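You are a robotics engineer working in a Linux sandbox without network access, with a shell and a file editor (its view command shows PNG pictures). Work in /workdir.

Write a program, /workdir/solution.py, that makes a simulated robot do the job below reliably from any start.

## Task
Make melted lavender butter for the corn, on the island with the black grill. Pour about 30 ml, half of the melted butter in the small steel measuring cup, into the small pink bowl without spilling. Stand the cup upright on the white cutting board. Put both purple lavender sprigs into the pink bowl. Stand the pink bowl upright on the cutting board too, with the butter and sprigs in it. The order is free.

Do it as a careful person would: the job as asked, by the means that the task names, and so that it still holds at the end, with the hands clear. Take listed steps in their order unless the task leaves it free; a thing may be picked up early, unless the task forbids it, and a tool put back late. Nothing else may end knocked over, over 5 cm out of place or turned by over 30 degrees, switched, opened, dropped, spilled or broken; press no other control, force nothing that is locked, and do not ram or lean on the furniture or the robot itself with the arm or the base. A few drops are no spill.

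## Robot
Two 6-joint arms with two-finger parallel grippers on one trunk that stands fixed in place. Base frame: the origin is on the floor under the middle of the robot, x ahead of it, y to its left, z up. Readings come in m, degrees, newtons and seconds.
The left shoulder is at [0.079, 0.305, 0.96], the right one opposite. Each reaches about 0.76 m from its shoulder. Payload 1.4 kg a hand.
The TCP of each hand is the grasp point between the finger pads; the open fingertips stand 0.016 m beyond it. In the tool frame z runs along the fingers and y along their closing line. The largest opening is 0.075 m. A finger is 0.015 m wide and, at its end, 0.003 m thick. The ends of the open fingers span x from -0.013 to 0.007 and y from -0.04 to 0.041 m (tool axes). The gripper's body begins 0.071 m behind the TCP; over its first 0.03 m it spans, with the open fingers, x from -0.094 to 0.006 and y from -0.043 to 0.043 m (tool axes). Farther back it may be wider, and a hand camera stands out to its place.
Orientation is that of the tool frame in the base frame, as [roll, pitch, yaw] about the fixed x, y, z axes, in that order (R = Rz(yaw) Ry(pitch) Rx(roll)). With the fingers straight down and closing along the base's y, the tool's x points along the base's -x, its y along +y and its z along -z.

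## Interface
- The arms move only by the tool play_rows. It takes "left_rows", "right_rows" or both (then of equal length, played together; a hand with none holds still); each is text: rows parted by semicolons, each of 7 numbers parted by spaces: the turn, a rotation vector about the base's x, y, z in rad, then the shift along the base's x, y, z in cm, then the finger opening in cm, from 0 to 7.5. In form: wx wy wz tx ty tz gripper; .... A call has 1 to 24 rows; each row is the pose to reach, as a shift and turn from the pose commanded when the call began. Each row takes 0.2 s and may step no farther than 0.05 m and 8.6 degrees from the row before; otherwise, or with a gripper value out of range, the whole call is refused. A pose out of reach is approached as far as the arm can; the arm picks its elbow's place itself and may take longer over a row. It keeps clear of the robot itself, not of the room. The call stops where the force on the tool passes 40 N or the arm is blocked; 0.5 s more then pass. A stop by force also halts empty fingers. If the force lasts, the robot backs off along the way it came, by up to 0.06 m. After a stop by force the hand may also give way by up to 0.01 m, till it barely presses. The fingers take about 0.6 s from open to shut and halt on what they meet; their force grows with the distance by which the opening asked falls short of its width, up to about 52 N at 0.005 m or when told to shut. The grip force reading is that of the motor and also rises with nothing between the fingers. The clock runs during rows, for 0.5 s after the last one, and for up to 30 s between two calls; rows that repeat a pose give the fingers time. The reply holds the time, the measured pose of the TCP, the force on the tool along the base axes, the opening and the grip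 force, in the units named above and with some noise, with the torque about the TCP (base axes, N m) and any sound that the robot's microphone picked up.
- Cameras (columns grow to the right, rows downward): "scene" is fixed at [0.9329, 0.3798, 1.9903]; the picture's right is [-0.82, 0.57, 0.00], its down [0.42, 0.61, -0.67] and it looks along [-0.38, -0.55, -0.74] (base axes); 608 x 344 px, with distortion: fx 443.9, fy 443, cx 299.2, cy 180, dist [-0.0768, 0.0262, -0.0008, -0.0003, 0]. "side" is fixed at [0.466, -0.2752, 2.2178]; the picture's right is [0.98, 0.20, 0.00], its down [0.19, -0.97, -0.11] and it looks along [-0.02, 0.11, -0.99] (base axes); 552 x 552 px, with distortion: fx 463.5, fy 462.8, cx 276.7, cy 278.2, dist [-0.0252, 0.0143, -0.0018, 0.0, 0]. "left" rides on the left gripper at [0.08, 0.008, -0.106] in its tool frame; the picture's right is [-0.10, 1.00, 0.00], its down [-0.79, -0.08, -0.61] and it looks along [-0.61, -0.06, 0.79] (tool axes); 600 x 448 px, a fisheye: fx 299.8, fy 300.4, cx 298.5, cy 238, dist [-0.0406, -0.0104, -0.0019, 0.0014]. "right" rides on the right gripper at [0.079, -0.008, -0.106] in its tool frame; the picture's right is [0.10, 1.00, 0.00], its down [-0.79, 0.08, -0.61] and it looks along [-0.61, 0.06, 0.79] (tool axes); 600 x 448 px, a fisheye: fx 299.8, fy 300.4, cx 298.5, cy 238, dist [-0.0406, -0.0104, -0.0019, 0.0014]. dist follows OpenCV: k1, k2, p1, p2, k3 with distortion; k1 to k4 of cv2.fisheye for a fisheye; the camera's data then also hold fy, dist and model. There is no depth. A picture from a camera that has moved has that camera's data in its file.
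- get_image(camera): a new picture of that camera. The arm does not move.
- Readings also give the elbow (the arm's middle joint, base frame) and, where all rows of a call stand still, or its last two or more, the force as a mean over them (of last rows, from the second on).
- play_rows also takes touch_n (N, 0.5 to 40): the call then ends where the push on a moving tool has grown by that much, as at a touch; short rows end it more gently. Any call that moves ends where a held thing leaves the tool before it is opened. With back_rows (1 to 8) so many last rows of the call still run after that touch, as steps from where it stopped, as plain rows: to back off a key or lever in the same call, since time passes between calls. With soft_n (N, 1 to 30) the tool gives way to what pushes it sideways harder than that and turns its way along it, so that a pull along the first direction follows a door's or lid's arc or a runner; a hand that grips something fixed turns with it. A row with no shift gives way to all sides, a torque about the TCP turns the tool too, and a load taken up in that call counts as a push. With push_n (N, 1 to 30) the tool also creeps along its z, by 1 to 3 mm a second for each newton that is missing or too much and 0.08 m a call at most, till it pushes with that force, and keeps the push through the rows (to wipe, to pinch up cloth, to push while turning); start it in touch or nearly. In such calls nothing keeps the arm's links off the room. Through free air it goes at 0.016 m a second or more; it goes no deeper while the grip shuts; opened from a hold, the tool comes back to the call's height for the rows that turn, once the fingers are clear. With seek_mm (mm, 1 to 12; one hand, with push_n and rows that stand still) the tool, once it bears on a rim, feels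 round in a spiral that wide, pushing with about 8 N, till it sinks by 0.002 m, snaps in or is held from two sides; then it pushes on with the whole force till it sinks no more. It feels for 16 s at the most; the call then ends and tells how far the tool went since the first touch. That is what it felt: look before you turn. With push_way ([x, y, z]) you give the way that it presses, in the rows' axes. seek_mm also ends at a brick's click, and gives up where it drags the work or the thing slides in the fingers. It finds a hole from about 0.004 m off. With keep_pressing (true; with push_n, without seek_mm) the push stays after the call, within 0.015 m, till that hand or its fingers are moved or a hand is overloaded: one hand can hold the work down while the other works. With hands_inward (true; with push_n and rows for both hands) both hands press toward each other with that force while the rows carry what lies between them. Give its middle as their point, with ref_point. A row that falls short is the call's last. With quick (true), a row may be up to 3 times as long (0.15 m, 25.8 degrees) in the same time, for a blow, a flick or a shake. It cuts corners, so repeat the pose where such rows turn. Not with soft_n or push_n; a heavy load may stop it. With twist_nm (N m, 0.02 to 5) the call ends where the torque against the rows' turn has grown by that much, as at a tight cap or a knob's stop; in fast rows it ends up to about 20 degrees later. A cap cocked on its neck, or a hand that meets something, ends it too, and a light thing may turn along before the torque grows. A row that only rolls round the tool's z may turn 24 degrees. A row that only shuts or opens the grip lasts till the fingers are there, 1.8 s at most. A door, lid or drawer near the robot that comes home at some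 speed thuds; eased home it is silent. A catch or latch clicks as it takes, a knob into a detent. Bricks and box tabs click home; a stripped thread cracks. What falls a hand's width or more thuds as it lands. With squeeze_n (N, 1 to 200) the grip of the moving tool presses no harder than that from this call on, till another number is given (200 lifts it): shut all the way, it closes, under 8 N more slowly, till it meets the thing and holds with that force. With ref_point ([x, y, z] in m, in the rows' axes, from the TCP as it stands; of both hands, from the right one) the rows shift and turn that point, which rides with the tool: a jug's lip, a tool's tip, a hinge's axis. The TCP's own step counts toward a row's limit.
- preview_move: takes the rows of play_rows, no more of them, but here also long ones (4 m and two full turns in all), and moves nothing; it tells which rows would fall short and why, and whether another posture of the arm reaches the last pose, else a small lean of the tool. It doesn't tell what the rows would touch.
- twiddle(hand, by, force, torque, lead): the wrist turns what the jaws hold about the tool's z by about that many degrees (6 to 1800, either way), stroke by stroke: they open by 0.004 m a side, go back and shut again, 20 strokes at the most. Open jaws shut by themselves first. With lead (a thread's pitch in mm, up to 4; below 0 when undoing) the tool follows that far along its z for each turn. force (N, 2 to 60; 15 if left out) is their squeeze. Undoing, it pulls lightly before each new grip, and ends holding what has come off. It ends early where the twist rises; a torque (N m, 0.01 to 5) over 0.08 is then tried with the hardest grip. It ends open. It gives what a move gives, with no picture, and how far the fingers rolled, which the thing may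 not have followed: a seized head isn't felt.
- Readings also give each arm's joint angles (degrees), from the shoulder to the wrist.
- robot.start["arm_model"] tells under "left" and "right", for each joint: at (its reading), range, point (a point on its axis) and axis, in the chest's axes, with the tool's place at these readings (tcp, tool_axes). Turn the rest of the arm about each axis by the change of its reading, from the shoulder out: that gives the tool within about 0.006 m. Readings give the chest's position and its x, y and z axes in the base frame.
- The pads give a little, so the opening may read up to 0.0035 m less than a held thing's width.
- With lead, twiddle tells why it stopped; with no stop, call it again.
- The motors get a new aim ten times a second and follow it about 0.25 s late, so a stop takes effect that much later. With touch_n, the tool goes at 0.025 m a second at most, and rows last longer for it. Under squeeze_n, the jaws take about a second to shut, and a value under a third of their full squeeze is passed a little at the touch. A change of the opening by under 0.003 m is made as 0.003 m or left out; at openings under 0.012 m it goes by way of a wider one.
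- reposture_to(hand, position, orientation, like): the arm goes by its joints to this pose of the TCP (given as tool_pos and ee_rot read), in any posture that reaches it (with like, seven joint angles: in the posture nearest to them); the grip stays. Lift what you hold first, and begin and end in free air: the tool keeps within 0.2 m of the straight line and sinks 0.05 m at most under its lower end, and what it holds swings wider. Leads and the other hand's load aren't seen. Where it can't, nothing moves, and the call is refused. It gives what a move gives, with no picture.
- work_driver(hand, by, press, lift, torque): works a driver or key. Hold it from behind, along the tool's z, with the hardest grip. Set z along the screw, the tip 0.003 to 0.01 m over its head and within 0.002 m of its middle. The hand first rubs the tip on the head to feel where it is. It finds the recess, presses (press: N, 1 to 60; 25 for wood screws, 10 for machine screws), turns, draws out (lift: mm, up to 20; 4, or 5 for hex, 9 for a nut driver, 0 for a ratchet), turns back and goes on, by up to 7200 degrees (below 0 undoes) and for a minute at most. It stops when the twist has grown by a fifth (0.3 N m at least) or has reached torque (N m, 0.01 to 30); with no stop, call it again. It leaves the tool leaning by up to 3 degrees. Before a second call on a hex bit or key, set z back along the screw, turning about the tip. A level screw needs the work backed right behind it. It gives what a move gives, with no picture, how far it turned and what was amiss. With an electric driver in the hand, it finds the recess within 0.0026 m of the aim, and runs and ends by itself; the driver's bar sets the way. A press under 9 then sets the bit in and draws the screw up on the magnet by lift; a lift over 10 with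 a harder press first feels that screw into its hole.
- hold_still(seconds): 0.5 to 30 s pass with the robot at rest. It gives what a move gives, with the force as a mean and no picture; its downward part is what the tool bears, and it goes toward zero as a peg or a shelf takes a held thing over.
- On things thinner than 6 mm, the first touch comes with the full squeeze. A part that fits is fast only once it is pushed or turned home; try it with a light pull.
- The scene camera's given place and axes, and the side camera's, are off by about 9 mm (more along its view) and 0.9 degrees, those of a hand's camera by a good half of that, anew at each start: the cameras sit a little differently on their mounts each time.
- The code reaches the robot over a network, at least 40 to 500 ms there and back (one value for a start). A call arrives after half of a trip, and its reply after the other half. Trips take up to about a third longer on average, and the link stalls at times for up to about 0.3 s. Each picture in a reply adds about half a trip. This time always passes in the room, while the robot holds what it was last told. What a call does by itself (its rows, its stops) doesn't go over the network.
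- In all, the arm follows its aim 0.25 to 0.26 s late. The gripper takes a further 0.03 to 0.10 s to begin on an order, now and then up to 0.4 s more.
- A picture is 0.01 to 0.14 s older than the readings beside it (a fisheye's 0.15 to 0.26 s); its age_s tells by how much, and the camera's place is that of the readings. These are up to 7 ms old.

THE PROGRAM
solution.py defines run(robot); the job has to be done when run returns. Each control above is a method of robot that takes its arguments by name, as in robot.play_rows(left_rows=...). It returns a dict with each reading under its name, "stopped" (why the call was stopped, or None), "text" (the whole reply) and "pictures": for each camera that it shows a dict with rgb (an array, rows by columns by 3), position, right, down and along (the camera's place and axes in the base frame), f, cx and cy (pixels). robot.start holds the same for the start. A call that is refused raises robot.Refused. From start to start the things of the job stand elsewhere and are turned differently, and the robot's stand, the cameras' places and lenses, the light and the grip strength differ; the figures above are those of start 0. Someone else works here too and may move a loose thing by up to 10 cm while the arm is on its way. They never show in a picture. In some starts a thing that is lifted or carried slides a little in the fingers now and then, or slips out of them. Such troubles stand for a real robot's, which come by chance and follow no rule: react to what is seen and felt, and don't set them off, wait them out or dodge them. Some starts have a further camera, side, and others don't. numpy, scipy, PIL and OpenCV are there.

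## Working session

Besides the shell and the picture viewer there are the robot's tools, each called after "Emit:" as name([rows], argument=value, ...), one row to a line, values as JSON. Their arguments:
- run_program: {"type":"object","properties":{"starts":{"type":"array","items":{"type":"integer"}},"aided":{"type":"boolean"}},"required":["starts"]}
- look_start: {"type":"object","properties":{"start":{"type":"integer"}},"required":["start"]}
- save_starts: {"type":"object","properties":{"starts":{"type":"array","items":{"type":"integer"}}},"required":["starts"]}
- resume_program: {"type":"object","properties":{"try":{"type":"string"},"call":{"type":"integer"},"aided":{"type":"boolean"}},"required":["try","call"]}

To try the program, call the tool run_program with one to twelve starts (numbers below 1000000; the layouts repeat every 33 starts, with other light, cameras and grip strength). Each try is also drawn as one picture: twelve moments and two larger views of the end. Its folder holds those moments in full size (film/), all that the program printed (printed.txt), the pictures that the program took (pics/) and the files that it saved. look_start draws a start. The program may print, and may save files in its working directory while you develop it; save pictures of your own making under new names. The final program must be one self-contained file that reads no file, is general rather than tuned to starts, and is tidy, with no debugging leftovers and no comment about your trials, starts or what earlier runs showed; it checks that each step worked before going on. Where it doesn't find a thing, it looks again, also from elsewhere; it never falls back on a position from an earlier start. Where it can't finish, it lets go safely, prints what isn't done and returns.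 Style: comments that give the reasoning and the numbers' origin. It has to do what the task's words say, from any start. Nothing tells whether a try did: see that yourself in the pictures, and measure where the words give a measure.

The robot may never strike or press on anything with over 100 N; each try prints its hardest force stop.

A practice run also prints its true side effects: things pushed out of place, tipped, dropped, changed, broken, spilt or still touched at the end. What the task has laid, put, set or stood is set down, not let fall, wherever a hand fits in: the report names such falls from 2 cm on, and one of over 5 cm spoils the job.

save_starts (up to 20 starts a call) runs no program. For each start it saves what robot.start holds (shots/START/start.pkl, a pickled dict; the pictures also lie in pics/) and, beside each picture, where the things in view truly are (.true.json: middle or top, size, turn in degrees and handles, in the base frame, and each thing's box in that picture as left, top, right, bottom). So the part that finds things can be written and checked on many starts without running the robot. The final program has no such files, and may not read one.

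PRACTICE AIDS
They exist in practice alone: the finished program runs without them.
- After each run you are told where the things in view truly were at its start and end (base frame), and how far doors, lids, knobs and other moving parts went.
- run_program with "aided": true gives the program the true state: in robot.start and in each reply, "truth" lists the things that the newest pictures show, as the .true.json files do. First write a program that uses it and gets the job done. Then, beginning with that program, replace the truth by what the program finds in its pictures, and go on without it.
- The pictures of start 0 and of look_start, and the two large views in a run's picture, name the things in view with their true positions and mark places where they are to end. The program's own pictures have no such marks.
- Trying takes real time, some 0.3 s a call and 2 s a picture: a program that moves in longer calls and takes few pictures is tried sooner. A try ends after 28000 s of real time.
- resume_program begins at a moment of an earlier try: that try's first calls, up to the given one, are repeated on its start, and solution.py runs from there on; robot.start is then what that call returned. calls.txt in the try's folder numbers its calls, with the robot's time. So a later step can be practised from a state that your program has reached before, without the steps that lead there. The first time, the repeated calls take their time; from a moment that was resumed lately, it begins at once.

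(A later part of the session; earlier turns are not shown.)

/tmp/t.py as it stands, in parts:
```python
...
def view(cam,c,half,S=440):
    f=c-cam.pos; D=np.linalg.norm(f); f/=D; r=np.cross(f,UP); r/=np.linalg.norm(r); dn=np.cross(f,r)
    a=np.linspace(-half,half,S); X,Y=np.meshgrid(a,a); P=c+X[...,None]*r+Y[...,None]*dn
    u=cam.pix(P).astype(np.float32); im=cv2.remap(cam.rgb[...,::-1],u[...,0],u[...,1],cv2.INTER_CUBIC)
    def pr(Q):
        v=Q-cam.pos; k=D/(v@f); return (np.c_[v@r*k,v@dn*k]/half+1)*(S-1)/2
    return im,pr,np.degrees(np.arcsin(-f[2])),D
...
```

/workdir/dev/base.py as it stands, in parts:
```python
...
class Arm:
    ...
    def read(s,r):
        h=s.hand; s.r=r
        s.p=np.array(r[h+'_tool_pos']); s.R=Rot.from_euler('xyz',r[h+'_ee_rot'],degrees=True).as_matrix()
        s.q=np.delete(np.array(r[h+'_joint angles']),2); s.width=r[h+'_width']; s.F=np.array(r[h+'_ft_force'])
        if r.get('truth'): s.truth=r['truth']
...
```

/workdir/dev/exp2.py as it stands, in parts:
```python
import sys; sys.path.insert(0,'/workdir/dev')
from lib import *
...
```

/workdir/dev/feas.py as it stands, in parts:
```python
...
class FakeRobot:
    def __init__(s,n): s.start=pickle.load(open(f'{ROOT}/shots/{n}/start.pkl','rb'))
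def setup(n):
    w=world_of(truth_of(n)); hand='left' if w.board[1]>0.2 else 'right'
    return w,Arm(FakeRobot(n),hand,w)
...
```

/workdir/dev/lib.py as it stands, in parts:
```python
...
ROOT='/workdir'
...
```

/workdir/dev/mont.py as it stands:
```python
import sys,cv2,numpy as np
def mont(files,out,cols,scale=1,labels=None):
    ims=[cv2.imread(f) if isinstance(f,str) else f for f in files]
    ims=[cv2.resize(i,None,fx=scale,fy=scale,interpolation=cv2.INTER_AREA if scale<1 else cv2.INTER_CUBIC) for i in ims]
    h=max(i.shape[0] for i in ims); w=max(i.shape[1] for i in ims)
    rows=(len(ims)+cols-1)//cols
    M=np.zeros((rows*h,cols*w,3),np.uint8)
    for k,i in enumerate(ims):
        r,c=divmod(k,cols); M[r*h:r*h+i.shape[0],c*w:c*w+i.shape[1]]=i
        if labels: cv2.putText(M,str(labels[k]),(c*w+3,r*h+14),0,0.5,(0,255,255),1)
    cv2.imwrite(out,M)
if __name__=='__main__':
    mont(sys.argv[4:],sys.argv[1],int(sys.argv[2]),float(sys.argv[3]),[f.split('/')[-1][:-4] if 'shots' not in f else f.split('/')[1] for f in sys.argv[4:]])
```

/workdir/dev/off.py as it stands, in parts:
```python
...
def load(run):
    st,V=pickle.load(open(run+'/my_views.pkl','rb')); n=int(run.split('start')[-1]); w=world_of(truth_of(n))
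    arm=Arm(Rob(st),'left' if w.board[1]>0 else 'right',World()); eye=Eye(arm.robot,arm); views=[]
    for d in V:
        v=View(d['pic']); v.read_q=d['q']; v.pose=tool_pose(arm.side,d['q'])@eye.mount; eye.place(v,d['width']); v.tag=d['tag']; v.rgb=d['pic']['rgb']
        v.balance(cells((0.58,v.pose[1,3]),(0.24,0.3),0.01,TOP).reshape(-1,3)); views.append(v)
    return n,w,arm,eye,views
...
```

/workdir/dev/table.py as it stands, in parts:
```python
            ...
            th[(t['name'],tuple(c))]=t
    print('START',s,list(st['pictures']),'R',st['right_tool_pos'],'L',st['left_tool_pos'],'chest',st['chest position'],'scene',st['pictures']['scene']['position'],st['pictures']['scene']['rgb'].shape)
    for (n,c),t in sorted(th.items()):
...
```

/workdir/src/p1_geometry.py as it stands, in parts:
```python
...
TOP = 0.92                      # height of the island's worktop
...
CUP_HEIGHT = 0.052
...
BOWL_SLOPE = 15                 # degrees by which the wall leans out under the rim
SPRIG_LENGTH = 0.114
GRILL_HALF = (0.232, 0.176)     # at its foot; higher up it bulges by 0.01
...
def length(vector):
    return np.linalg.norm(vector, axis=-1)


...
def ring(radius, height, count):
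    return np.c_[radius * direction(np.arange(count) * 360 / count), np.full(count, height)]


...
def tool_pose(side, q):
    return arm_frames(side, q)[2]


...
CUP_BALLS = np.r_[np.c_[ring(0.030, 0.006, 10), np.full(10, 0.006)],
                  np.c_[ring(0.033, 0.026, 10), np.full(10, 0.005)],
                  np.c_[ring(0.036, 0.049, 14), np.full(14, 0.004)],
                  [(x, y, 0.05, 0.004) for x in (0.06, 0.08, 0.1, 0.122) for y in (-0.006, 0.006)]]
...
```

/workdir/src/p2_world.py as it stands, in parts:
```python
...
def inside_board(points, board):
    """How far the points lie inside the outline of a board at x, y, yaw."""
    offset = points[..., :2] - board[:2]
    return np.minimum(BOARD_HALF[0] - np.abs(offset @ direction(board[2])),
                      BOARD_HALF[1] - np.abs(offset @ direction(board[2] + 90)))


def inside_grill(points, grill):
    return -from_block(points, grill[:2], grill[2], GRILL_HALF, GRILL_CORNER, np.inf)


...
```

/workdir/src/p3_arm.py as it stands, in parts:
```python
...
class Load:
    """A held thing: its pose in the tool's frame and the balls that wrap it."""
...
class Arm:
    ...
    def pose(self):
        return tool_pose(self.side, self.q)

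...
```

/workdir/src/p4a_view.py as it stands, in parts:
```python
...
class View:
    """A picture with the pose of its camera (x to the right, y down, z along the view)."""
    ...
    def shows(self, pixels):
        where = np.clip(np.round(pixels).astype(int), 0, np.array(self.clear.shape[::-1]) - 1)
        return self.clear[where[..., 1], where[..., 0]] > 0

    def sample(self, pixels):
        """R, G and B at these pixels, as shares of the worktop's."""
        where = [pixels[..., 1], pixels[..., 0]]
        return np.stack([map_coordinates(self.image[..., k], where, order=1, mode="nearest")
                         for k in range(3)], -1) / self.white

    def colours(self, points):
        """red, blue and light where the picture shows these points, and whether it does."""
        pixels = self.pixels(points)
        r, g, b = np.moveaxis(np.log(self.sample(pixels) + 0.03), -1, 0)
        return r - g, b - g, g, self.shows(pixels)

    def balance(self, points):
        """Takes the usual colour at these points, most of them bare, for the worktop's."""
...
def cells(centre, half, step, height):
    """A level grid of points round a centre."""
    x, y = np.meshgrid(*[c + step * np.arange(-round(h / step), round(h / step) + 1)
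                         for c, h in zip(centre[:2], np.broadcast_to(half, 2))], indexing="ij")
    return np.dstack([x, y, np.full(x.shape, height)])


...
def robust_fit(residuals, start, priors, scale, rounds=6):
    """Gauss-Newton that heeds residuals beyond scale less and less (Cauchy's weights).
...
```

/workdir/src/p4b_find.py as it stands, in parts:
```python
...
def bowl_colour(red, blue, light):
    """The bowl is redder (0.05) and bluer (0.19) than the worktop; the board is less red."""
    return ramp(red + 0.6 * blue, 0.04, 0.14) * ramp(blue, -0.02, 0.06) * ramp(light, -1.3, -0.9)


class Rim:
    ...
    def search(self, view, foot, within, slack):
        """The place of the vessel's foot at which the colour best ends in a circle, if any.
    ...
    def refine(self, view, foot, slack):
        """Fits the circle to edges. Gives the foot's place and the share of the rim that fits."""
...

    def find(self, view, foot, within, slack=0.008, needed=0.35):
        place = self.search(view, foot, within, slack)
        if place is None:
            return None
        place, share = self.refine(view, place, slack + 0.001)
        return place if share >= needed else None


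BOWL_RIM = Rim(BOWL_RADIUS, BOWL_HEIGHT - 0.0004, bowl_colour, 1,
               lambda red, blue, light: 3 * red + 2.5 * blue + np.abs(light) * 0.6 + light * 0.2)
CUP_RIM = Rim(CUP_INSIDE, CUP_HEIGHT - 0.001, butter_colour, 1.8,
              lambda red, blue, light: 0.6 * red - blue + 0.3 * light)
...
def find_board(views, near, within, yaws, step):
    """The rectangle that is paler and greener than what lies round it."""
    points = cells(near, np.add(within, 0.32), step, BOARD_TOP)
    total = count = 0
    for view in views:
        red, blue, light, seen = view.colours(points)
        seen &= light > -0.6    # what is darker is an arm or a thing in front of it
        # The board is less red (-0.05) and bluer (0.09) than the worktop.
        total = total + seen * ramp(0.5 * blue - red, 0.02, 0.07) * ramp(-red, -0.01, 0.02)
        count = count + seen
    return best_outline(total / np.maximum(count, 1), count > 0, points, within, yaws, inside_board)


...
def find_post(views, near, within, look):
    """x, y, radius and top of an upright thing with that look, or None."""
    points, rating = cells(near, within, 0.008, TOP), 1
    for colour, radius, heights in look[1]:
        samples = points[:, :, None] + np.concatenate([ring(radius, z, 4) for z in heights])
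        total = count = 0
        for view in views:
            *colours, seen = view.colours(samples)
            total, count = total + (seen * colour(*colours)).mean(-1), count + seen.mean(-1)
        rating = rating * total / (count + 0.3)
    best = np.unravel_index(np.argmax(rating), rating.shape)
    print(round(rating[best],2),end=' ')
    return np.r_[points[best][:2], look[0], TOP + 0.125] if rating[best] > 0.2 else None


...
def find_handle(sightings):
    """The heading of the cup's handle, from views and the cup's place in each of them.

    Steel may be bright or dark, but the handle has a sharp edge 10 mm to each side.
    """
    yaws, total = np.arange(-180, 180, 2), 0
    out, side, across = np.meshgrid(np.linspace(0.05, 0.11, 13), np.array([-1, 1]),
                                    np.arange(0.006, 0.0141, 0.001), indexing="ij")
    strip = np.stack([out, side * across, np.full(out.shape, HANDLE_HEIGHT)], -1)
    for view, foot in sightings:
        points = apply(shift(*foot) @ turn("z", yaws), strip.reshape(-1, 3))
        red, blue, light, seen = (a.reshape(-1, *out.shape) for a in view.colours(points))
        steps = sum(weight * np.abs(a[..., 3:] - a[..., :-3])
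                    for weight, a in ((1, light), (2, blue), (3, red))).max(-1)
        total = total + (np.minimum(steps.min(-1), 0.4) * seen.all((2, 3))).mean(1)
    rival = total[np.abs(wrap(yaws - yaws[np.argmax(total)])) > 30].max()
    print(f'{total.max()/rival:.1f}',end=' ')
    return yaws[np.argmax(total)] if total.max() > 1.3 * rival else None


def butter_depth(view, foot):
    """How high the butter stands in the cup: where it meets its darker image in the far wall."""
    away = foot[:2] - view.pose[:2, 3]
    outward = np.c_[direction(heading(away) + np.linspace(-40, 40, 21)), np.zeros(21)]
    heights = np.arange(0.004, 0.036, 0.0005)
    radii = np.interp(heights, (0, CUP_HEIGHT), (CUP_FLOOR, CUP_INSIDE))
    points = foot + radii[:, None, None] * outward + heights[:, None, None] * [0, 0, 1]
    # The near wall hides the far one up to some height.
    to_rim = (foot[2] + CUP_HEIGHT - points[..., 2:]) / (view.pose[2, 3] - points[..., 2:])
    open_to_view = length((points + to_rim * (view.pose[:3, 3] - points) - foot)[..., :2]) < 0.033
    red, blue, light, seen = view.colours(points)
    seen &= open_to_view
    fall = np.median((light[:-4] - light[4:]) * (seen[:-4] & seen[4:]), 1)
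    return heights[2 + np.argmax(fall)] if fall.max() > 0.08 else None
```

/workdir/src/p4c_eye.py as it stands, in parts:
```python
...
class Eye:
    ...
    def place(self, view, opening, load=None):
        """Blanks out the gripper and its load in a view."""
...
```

View /tmp/a.png

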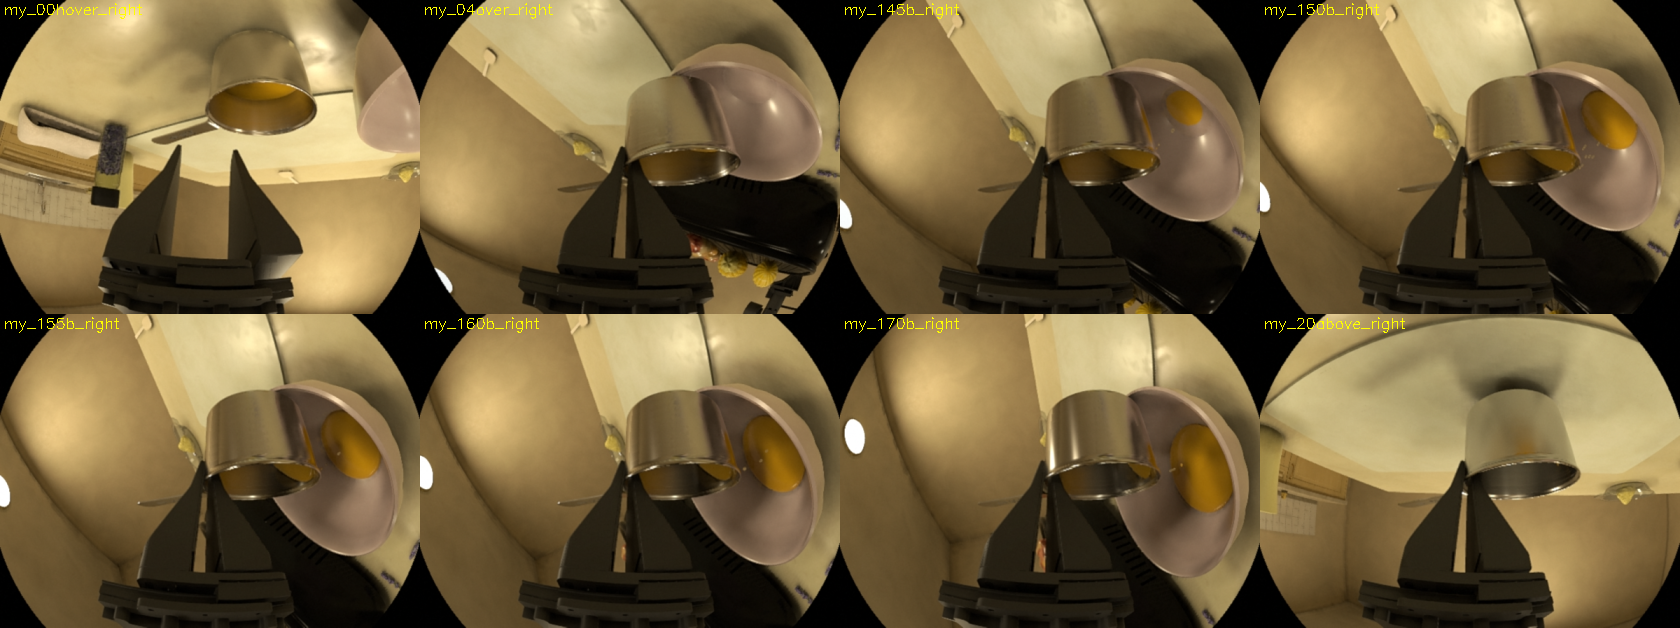

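```bash
cd /workdir && python3 - <<'E'
p='src/p4b_find.py'; s=open(p).read()
s=s.replace("    print(round(rating[best],2),end=' ')\n","").replace("    print(f'{total.max()/rival:.1f}',end=' ')\n","")
s=s.replace('''    # The near wall hides the far one up to some height.
    to_rim = (foot[2] + CUP_HEIGHT - points[..., 2:]) / (view.pose[2, 3] - points[..., 2:])
    open_to_view = length((points + to_rim * (view.pose[:3, 3] - points) - foot)[..., :2]) < 0.033
    red, blue, light, seen = view.colours(points)
    seen &= open_to_view
''','''    red, blue, light, seen = view.colours(points)
    seen &= CUP_RIM.lets_see(points, view.pose[:3, 3], foot)
''')
s=s.replace('''    def find(self, view, foot, within''','''    def lets_see(self, points, camera, foot):
        """Whether a camera sees these points in the vessel over its near wall."""
        share = (foot[2] + self.height - points[..., 2:]) / (camera[..., 2:] - points[..., 2:])
        return length((points + share * (camera - points) - foot)[..., :2]) < 0.9 * self.radius

    def find(self, view, foot, within''')
s+='''

def butter_in_bowl(view, foot):
    """The ml of butter in the bowl, from the radius of its pool; None where that is hidden."""
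    outward, radii = ring(1, 0, 72), np.arange(0.006, 0.052, 0.00025)
    heights = np.interp(radii, POOL[:, 0], POOL[:, 1])
    points = foot + radii[:, None, None] * outward + heights[:, None, None] * [0, 0, 1]
    pixels = view.pixels(points)
    seen = view.shows(pixels) & BOWL_RIM.lets_see(points, view.pose[:3, 3], foot)
    rgb = view.sample(pixels)
    butter = rgb[..., 2] < 0.6 * rgb[..., 1]
    # The pool ends where the blue rises most over 3 mm, from butter to pink.
    rise = (rgb[12:, :, 2] - rgb[:-12, :, 2]) * (seen[12:] & seen[:-12] & butter[:-12] & ~butter[12:])
    some = rise.max(0) > 0.1
    if some.sum() < 20:
        inner = (radii < 0.03)[:, None] & seen
        return 0.0 if inner.sum() > 2000 and butter[inner].mean() < 0.1 else None
    weights = np.maximum(rise - 0.7 * rise.max(0), 0)[:, some]
    ends = radii[6:-6] @ weights / weights.sum(0)
    # The rim gives the pool's middle to about 2 mm, so that is fitted along with the radius.
    fit = robust_fit(lambda v: (v[0] + outward[some, :2] @ v[1:] - ends) / 0.001,
                     (np.median(ends), 0, 0), (1, 0.002, 0.002), 1)
    print('r',np.round(1000*fit,1),some.sum(),np.round(1000*np.median(np.abs(fit[0] + outward[some, :2] @ fit[1:] - ends)),2),end=' ')
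    return float(np.interp(fit[0], POOL[:, 0], POOL[:, 2]))
'''
open(p,'w').write(s)
p='src/p1_geometry.py'; s=open(p).read()
s=s.replace("SPRIG_LENGTH","""# Radius, height and ml of a pool of butter in the bowl.
POOL = np.array([(0.0, 0.004, 0), (0.025, 0.005, 5), (0.0314, 0.0065, 16), (0.0353, 0.0085, 30),
                 (0.044, 0.0145, 63), (0.052, 0.026, 140)])
SPRIG_LENGTH""")
open(p,'w').write(s)
E
cat > /tmp/v8.py <<'E'
import sys; sys.path.insert(0,'/workdir/dev')
from feas import *
w,arm=setup(5); eye=Eye(arm.robot,arm)
for t in (25,40,45,50,55,60,65,70,80,90):
  for ab in 'ab':
    d=pickle.load(open(f'{ROOT}/runs/008_start5/my_1{t}{ab}.pkl','rb')); v=View(d['right']); v.pose=tool_pose(1,d['q']+d['offsets'])@eye.mount
    eye.place(v,d['width'],Load(d['load'],CUP_BALLS)); ok=v.balance(cells((0.58,v.pose[1,3]),(0.24,0.3),0.01,TOP).reshape(-1,3))
    f=BOWL_RIM.find(v,w.bowl[:3,3],0.13,0.008)
    print(t,ab,np.round(v.white),None if f is None else np.round(1000*(f-w.bowl[:3,3]),1),end=' ')
    print(None if f is None else butter_in_bowl(v,f))
for n in range(0,40,3):
    st=pickle.load(open(f'{ROOT}/shots/{n}/start.pkl','rb')); print(n,st['left_joint angles'],st['right_joint angles'],st['left_tool_pos'],st['right_tool_pos'])
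E
python3 /tmp/v8.py
```

```text
25 a [200. 183. 131.] [ 0.5 -5.5  5.3] r [43.4 -0.8  1.8] 35 0.23 60.820327670782405
25 b [203. 186. 133.] [ 0.3 -5.6  5.3] r [43.4 -0.8  1.9] 35 0.25 60.6454198357624
40 a [198. 182. 131.] [-2.1 -1.1  3.6] 0.0
40 b [198. 182. 131.] [0.  3.  2.4] 0.0
45 a [220. 202. 146.] [-2.3 -1.2  3.7] r [ 7.3  3.2 -2.6] 34 0.48 1.4532503093203415
45 b [200. 184. 132.] [-2.2 -1.1  3.8] r [19.3  3.5 -2.4] 54 0.41 3.8604314500184747
50 a [207. 190. 137.] [-1.9 -4.1  5.3] r [29.8  0.   2.5] 49 0.22 13.255523752482597
50 b [217. 199. 144.] [-2.3 -1.4  3.7] r [31.6  0.9  1.2] 47 0.22 16.837842914673463
55 a [215. 197. 143.] [-2.3 -1.3  4.8] r [33.8  1.2  1.9] 45 0.12 24.580128547581644
55 b [218. 200. 145.] [-2.4 -8.1  7.5] r [33.5 -1.   5.4] 56 0.55 23.412085071548333
60 a [218. 200. 145.] [0.6 4.7 2.1] r [37.6 -0.7 -1. ] 35 0.21 38.85870914934656
60 b [214. 196. 142.] [-2.9 -4.5  5.6] r [36.7  0.   4.1] 41 0.28 35.369289892515994
65 a [215. 197. 142.] [-3.2 -1.4  4.5] r [38.8  0.6  1.9] 38 0.1 43.42463080698499
65 b [241. 221. 160.] [-3.5 -0.1  2.2] r [39.2  1.6  1.8] 39 0.15 44.909610724056705
70 a [220. 202. 146.] [-3.7  0.4  1.6] r [41.3  1.6  1.7] 44 0.13 52.74461475882861
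70 b [214. 196. 142.] [-3.6  1.   1.7] r [41.3  1.5  1.7] 44 0.15 52.72275821068794
80 a [236. 217. 156.] [-4.5  0.7  0.9] r [43.2  1.4  1.4] 47 0.13 59.77725826168806
80 b [220. 202. 146.] [-4.5  0.8  0.9] r [43.5  1.3  1.3] 48 0.21 61.21409224771868
90 a [211. 194. 139.] [-5.3  1.   0.6] r [43.9  1.   0.9] 47 0.12 62.552871801708015
90 b [218. 200. 143.] [-5.2  1.   0.8] r [44.   1.1  0.9] 47 0.13 63.03818927306564
0 [-15.4, 4.1, 0.0, 88.1, 87.6, 89.6, -16.0] [-36.2, 1.3, 0.0, 90.8, 87.7, 90.3, -36.1] [0.2925, 0.3757, 1.0333] [0.2367, -0.4626, 1.0346]
3 [-0.1, 5.0, 0.0, 87.5, 88.3, 90.4, -0.3] [-36.3, 1.4, 0.0, 90.8, 87.5, 90.5, -35.7] [0.303, 0.3016, 1.0324] [0.2365, -0.4633, 1.0345]
6 [-36.2, 1.3, 0.0, 90.7, 87.6, 90.5, -36.0] [-0.2, 26.8, 0.0, 93.5, 59.5, 90.4, -0.3] [0.2367, 0.4629, 1.0346] [0.3977, -0.3026, 0.8831]
9 [0.3, 4.9, 0.0, 87.4, 87.5, 89.8, 0.1] [-36.2, 1.4, 0.0, 90.7, 87.6, 90.3, -36.0] [0.3065, 0.2982, 1.0328] [0.2372, -0.4624, 1.0347]
12 [-0.3, 4.8, 0.0, 87.4, 87.7, 90.4, -0.3] [-36.2, 1.4, 0.0, 90.8, 87.6, 90.3, -35.9] [0.3053, 0.3026, 1.0328] [0.2368, -0.4628, 1.0346]
15 [0.3, 4.9, 0.0, 87.6, 87.7, 89.6, -0.2] [-36.2, 1.4, 0.0, 90.8, 87.6, 90.5, -35.9] [0.3052, 0.298, 1.0323] [0.2361, -0.4631, 1.0344]
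18 [-36.2, 1.4, 0.0, 90.8, 87.6, 90.5, -35.9] [0.2, 26.7, 0.0, 93.3, 59.6, 90.3, -0.3] [0.2365, 0.4631, 1.0346] [0.3982, -0.3, 0.8847]
21 [-15.5, 4.2, 0.0, 88.1, 87.4, 89.7, -16.0] [-36.2, 1.4, 0.0, 90.8, 87.6, 89.7, -35.9] [0.2936, 0.376, 1.0329] [0.238, -0.4612, 1.0338]
24 [-15.5, 4.2, 0.0, 88.2, 87.6, 90.3, -16.0] [-36.2, 1.5, 0.0, 90.8, 87.7, 89.7, -35.9] [0.2923, 0.3776, 1.0327] [0.2379, -0.4608, 1.0337]
27 [-0.3, 4.7, 0.0, 87.4, 87.7, 90.4, -0.2] [-36.3, 1.3, 0.0, 90.7, 87.3, 89.7, -36.0] [0.3053, 0.3026, 1.0333] [0.2395, -0.4622, 1.0346]
30 [0.2, 4.8, 0.0, 87.4, 87.5, 89.6, -0.2] [-36.2, 1.3, 0.0, 90.7, 87.6, 89.9, -36.0] [0.3063, 0.2981, 1.0331] [0.2377, -0.4619, 1.0345]
33 [-15.4, 4.1, 0.0, 88.1, 87.7, 90.5, -16.0] [-36.2, 1.3, 0.0, 90.8, 87.6, 90.4, -36.1] [0.292, 0.378, 1.0334] [0.2368, -0.4628, 1.0346]
36 [0.2, 5.0, 0.0, 87.5, 88.3, 89.7, -0.2] [-36.3, 1.3, 0.0, 90.8, 87.5, 90.5, -35.7] [0.3033, 0.2984, 1.0323] [0.2368, -0.4635, 1.0346]
39 [-36.2, 1.3, 0.0, 90.8, 87.6, 90.5, -36.0] [0.2, 26.7, 0.0, 93.5, 59.5, 90.3, -0.3] [0.2368, 0.4628, 1.0348] [0.3979, -0.2999, 0.8836]
```

```bash
cd /workdir && cat > /tmp/v9.py <<'E'
import sys; sys.path.insert(0,'/workdir/dev')
from feas import *
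from mont import mont
w,arm=setup(5); eye=Eye(arm.robot,arm); ims=[]
for f,rim in [(f'008_start5/my_1{t}',BOWL_RIM) for t in ('40b','55a','55b','60a','60b','90b')]+[('009_start5/my_40hover',BOWL_RIM),('009_start5/my_305over',BOWL_RIM),('009_start5/my_300hover',BOWL_RIM),('008_start5/my_04over',BOWL_RIM),('008_start5/my_00hover',CUP_RIM),('009_start5/my_315over',BOWL_RIM)]:
    d=pickle.load(open(f'{ROOT}/runs/{f}.pkl','rb')); v=View(d['right']); v.pose=tool_pose(1,d['q']+d['offsets'])@eye.mount
    eye.place(v,d['width'],None if d['load'] is None else Load(d['load'],CUP_BALLS if '008' in f else SPRIG_BALLS)); ok=v.balance(cells((0.58,v.pose[1,3]),(0.24,0.3),0.01,TOP).reshape(-1,3))
    t=(w.bowl if rim is BOWL_RIM else w.cup)[:3,3]
    s=rim.search(v,t,0.13,0.004); I=cv2.resize(d['right']['rgb'][...,::-1],None,fx=1,fy=1); I[v.clear==0]//=2
    if s is None: print(f,None); continue
    p,share=rim.refine(v,s,0.006); print(f,np.round(1000*(s-t)),np.round(1000*(p-t),1),round(share,2),end=' '); print(butter_in_bowl(v,p) if '008' in f else '')
    for c,col in ((s,(255,0,0)),(p,(0,255,0))):
        for x,y in v.pixels(c+ring(rim.radius,rim.height,60)): cv2.circle(I,(int(round(x)),int(round(y))),1,col,-1)
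    x,y=np.round(v.pixels(p+[0,0,rim.height])).astype(int)+150; ims.append(np.pad(I,((150,150),(150,150),(0,0)))[y-150:y+150,x-150:x+150])
mont(ims,'/tmp/a.png',4,1.35)
E
python3 /tmp/v9.py
```

```text
008_start5/my_140b [0. 0. 4.] [-1.6 -1.   3.8] 0.57 0.0
008_start5/my_155a [0. 0. 4.] [-2.4 -0.5  4. ] 0.54 r [34.   1.6  1.6] 45 0.14 25.21514402798372
008_start5/my_155b [-5.  0.  4.] [-2.7 -0.8  3.2] 0.51 r [35.   1.   1.4] 45 0.17 28.932975696625697
008_start5/my_160a [-5.  0.  4.] [-2.8  0.1  3.6] 0.53 r [37.2  1.1  1.4] 39 0.16 37.372739433348414
008_start5/my_160b [-5.  0.  4.] [-3.1  0.1  2.7] 0.59 r [37.6  1.2  1.7] 39 0.12 38.61976595208027
008_start5/my_190b [-5.  0.  0.] [-5.2  1.   0.8] 0.48 r [44.   1.1  0.9] 47 0.13 63.048552443117984
009_start5/my_40hover None
009_start5/my_305over [-5.  0.  4.] [-2.3 -1.7  2.5] 0.83 
009_start5/my_300hover None
008_start5/my_04over [0. 0. 4.] [-1.5 -0.6  3.9] 0.52 0.0
008_start5/my_00hover [-5.  0.  0.] [-3.9  0.9  0.5] 0.69 None
009_start5/my_315over [0. 0. 0.] [-1.6 -1.   2.7] 0.87 
```

View /tmp/a.png

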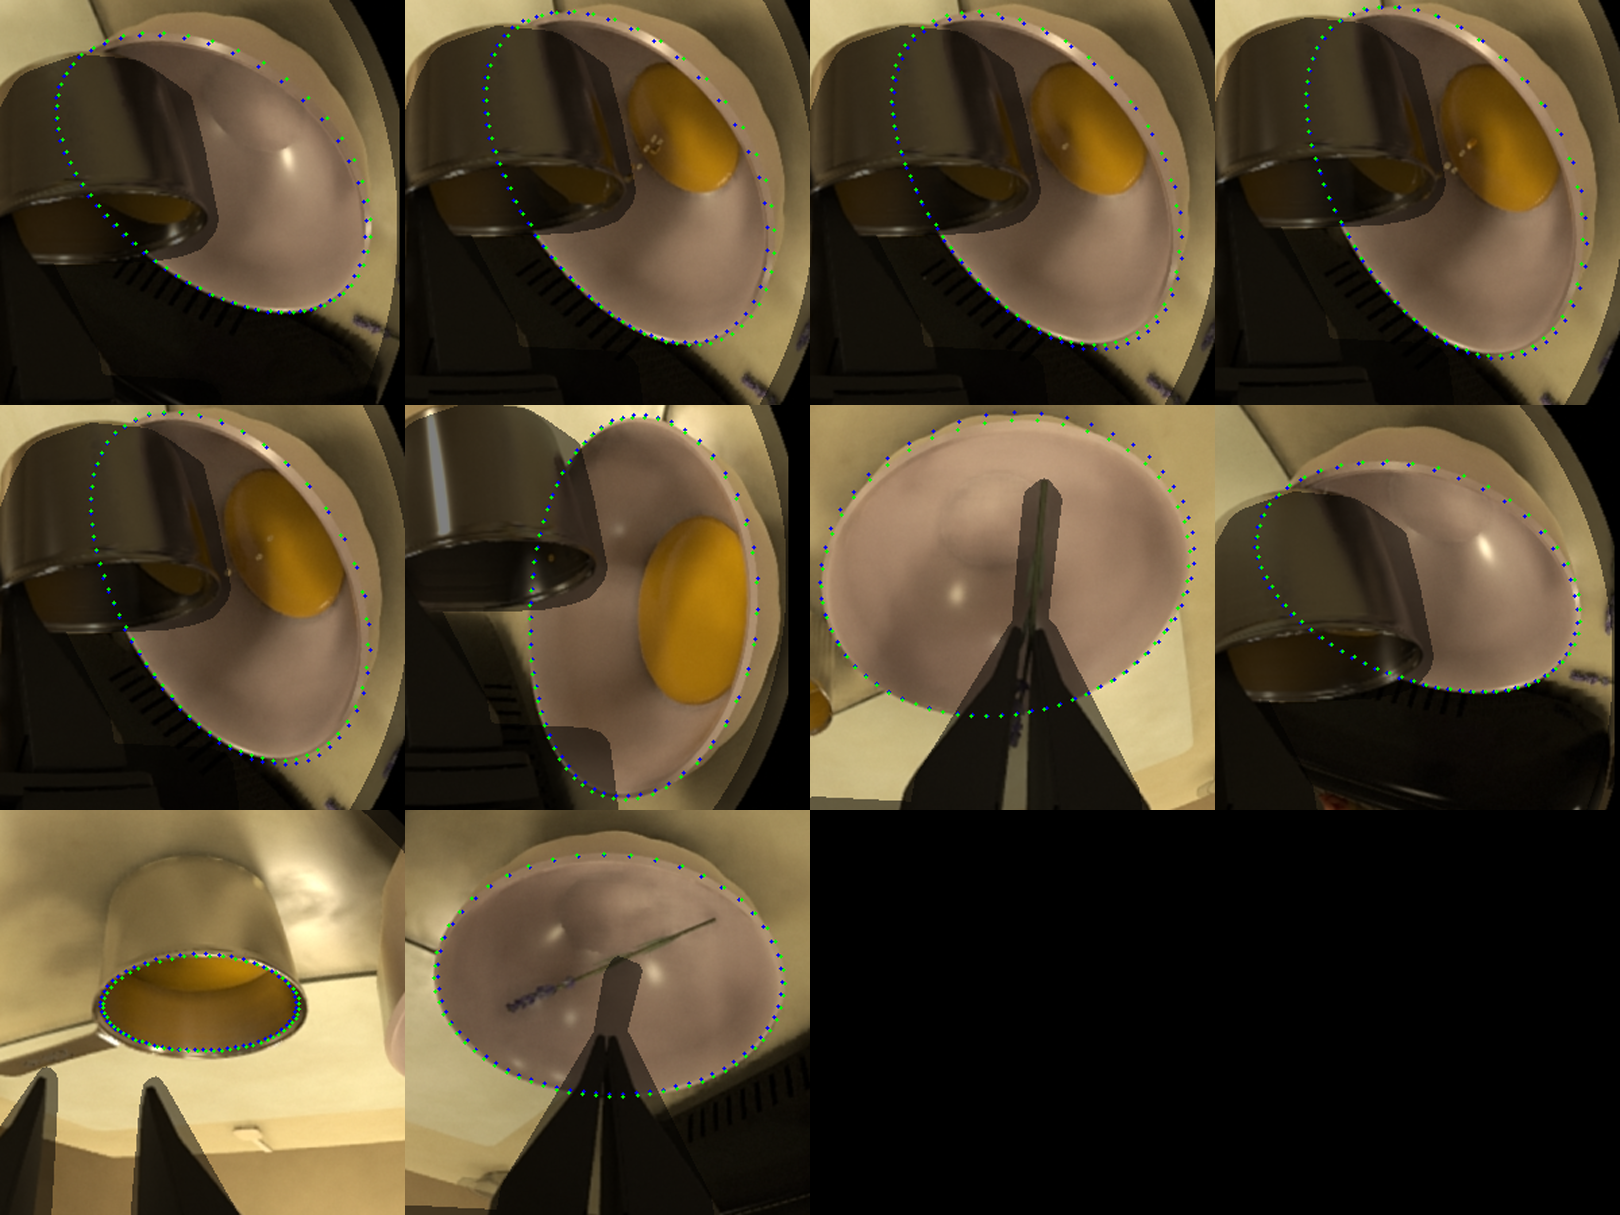

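```bash
cd /workdir && cat > /tmp/v10.py <<'E'
import sys; sys.path.insert(0,'/workdir/dev')
from feas import *
from mont import mont
w,arm=setup(5); eye=Eye(arm.robot,arm); ims=[]
for f in ('009_start5/my_40hover','009_start5/my_300hover','008_start5/my_04over','008_start5/my_155a'):
    d=pickle.load(open(f'{ROOT}/runs/{f}.pkl','rb')); v=View(d['right']); v.pose=tool_pose(1,d['q']+d['offsets'])@eye.mount
    eye.place(v,d['width'],None); ok=v.balance(cells((0.58,v.pose[1,3]),(0.24,0.3),0.01,TOP).reshape(-1,3)); print(ok,v.white/v.white[1],v.white[1])
    P=cells(w.bowl[:2,3],0.13,0.001,TOP+0.074); r,b,l,s=v.colours(P)
    ims+=[np.clip(v.sample(v.pixels(P))[...,::-1]*190,0,255).astype(np.uint8),np.dstack([(bowl_colour(r,b,l)*255*s).astype(np.uint8)]*3)]
    m=length(P[...,:2]-w.bowl[:2,3])<0.06; print(np.percentile(r[m&s],[10,50,90]) if (m&s).any() else 0,np.percentile(b[m&s],[10,50,90]) if (m&s).any() else 0,np.percentile(l[m&s],[10,50,90]) if (m&s).any() else 0)
mont(ims,'/tmp/a.png',4,1.3)
E
python3 /tmp/v10.py
```

```text
True [1.1964 1.     0.7412] 133.91952514648438
[0.0081 0.0317 0.045 ] [0.0517 0.0627 0.0737] [-0.1738 -0.0531  0.0512]
True [1.2275 1.     0.7784] 118.00196075439453
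[-0.0038  0.019   0.0302] [0.002  0.0105 0.0189] [-0.0529  0.0342  0.1493]
True [1.0924 1.     0.7133] 179.25112915039062
[0.0777 0.1222 0.1461] [-0.1357  0.0702  0.1026] [-0.9459 -0.5551 -0.3552]
True [1.0905 1.     0.7235] 197.24314880371094
[0.0864 0.1427 0.2677] [-1.0792 -0.0171  0.0728] [-1.3408 -0.8566 -0.4773]
```

View /tmp/a.png

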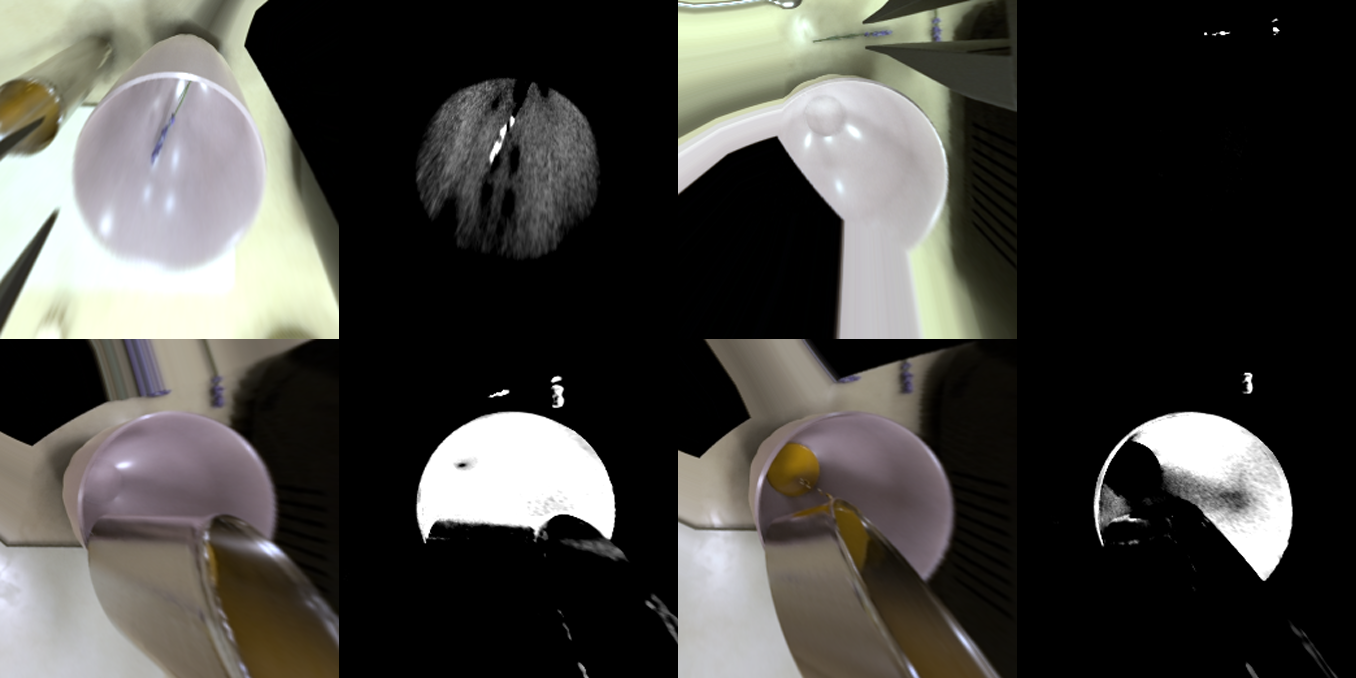

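```bash
cd /workdir && cat > /tmp/v11.py <<'E'
import sys; sys.path.insert(0,'/workdir/dev')
from feas import *
A=pickle.load(open('/tmp/cal.pkl','rb'))
def bare(w,v):
    P=cells((0.55,w.board[1]+0.05),(0.25,0.3),0.008,TOP).reshape(-1,3)
    P=P[(inside_board(P,w.board)<-0.03)&(P[:,0]>w.board[0]-0.39)&(inside_grill(P,w.grill)<-0.04)]
    for pose,r,h in ((w.bowl,0.09,0.074),(w.cup,0.06,0.05)):
        ok=np.ones(len(P),bool)
        for z in np.linspace(0,h,4): ok&=length((P+z/(v.pose[2,3]-TOP)*(v.pose[:3,3]-P))[:,:2]-pose[:2,3])>r
        P=P[ok]
    px=v.pixels(P); c=(v.sample(px)*v.white)[v.shows(px)]
    if len(c)<20: return None
    return np.r_[np.median(np.log(c[:,[0,2]]/c[:,1:2]),0),np.median(c[:,1])]
for n,(w,side,off,mount,views,b,c) in A.items():
    print(n,'used',[f'{np.log(v.white[0]/v.white[1]):.2f}/{np.log(v.white[2]/v.white[1]):.2f}/{v.white[1]:.0f}' for v in views])
    print('  bare',[ '-' if (x:=bare(w,v)) is None else f'{x[0]:.2f}/{x[1]:.2f}/{x[2]:.0f}' for v in views])
w,arm=setup(5); eye=Eye(arm.robot,arm); o=[]
for f in sorted(glob.glob(ROOT+'/runs/009_start5/my_[0-9]*.pkl'))[::2]:
    d=pickle.load(open(f,'rb')); v=View(d['right']); v.pose=tool_pose(1,d['q']+d['offsets'])@eye.mount; eye.place(v,d['width'],None)
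    o.append('-' if (x:=bare(w,v)) is None else f'{x[0]:.2f}/{x[1]:.2f}/{x[2]:.0f}')
print(o)
E
python3 /tmp/v11.py
```

```text
0 used ['0.14/-0.34/194', '0.13/-0.34/167', '0.14/-0.34/173', '0.14/-0.34/167', '0.10/-0.34/184', '0.10/-0.34/182', '0.14/-0.34/161', '0.14/-0.42/168', '0.10/-0.34/183', '0.14/-0.33/166']
  bare ['0.14/-0.44/170', '0.14/-0.45/148', '0.14/-0.44/166', '0.14/-0.44/150', '0.14/-0.44/157', '0.14/-0.45/161', '0.15/-0.46/147', '0.14/-0.44/169', '0.14/-0.44/146', '0.14/-0.44/165']
12 used ['0.11/-0.35/202', '0.10/-0.28/199', '0.11/-0.28/177', '0.09/-0.28/203', '0.08/-0.28/212', '0.11/-0.29/203', '0.10/-0.28/192', '0.12/-0.37/152', '0.12/-0.36/166', '0.11/-0.29/190']
  bare ['0.12/-0.37/194', '0.12/-0.38/175', '0.12/-0.37/177', '0.12/-0.37/181', '0.11/-0.36/189', '0.12/-0.37/192', '0.12/-0.37/180', '0.12/-0.38/162', '0.12/-0.37/189', '0.11/-0.38/168']
16 used ['0.09/-0.31/193', '0.10/-0.26/175', '0.08/-0.26/208', '0.07/-0.27/212', '0.06/-0.26/211', '0.09/-0.28/200', '0.11/-0.29/188', '0.10/-0.32/199', '0.09/-0.29/181', '0.15/-0.22/153']
  bare ['0.09/-0.38/196', '0.09/-0.38/200', '0.09/-0.37/201', '0.09/-0.37/199', '0.09/-0.36/190', '0.09/-0.36/200', '0.09/-0.37/219', '0.09/-0.37/201', '0.09/-0.37/184', '0.10/-0.40/152']
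2 used ['0.14/-0.44/177', '0.13/-0.36/191', '0.14/-0.44/177', '0.13/-0.35/186', '0.13/-0.36/182', '0.14/-0.45/186', '0.13/-0.36/192', '0.14/-0.46/163', '0.16/-0.37/161', '0.14/-0.46/154']
  bare ['0.14/-0.46/180', '0.14/-0.45/182', '0.14/-0.45/189', '0.14/-0.46/178', '0.14/-0.46/171', '0.14/-0.45/186', '0.14/-0.45/186', '0.14/-0.46/168', '0.14/-0.46/180', '0.14/-0.45/164']
21 used ['0.11/-0.32/203', '0.10/-0.27/172', '0.12/-0.28/164', '0.12/-0.27/174', '0.11/-0.27/185', '0.07/-0.27/215', '0.12/-0.28/171', '0.12/-0.36/169', '0.13/-0.28/168', '0.12/-0.26/190']
  bare ['0.12/-0.36/182', '0.13/-0.38/147', '0.13/-0.37/161', '0.12/-0.37/161', '0.12/-0.36/173', '0.12/-0.37/186', '0.13/-0.38/160', '0.13/-0.37/167', '0.13/-0.36/198', '0.12/-0.37/183']
31 used ['0.11/-0.32/192', '0.17/-0.44/136', '0.16/-0.33/164', '0.17/-0.33/159', '0.17/-0.38/152', '0.17/-0.33/156', '0.17/-0.33/159', '0.17/-0.32/161', '0.18/-0.43/129', '0.17/-0.33/150']
  bare ['0.17/-0.42/168', '0.17/-0.44/137', '0.17/-0.43/155', '0.17/-0.43/154', '0.17/-0.43/155', '0.17/-0.44/148', '0.17/-0.43/151', '0.17/-0.43/154', '0.18/-0.44/119', '0.17/-0.43/147']
7 used ['0.15/-0.36/195', '0.16/-0.41/190', '0.12/-0.33/178', '0.16/-0.33/155', '0.16/-0.38/162', '0.14/-0.35/175', '0.15/-0.32/185', '0.16/-0.33/181', '0.21/-0.25/128', '0.17/-0.43/145']
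  bare ['0.16/-0.42/177', '0.17/-0.42/172', '0.17/-0.42/158', '0.17/-0.44/142', '0.17/-0.42/158', '0.17/-0.42/160', '0.16/-0.41/164', '0.16/-0.41/177', '0.16/-0.44/143', '0.16/-0.41/157']
['0.14/-0.44/159', '0.14/-0.45/163', '0.14/-0.45/150', '0.14/-0.45/161', '0.14/-0.45/153', '0.14/-0.46/166', '0.14/-0.46/174', '0.15/-0.45/120', '0.15/-0.44/129', '0.15/-0.45/127', '0.14/-0.45/137', '0.14/-0.45/156', '0.14/-0.45/142', '0.14/-0.44/152', '0.14/-0.44/146', '0.13/-0.44/156', '0.14/-0.45/155', '0.14/-0.45/147', '0.14/-0.45/162', '0.14/-0.45/171', '0.15/-0.45/129']
```

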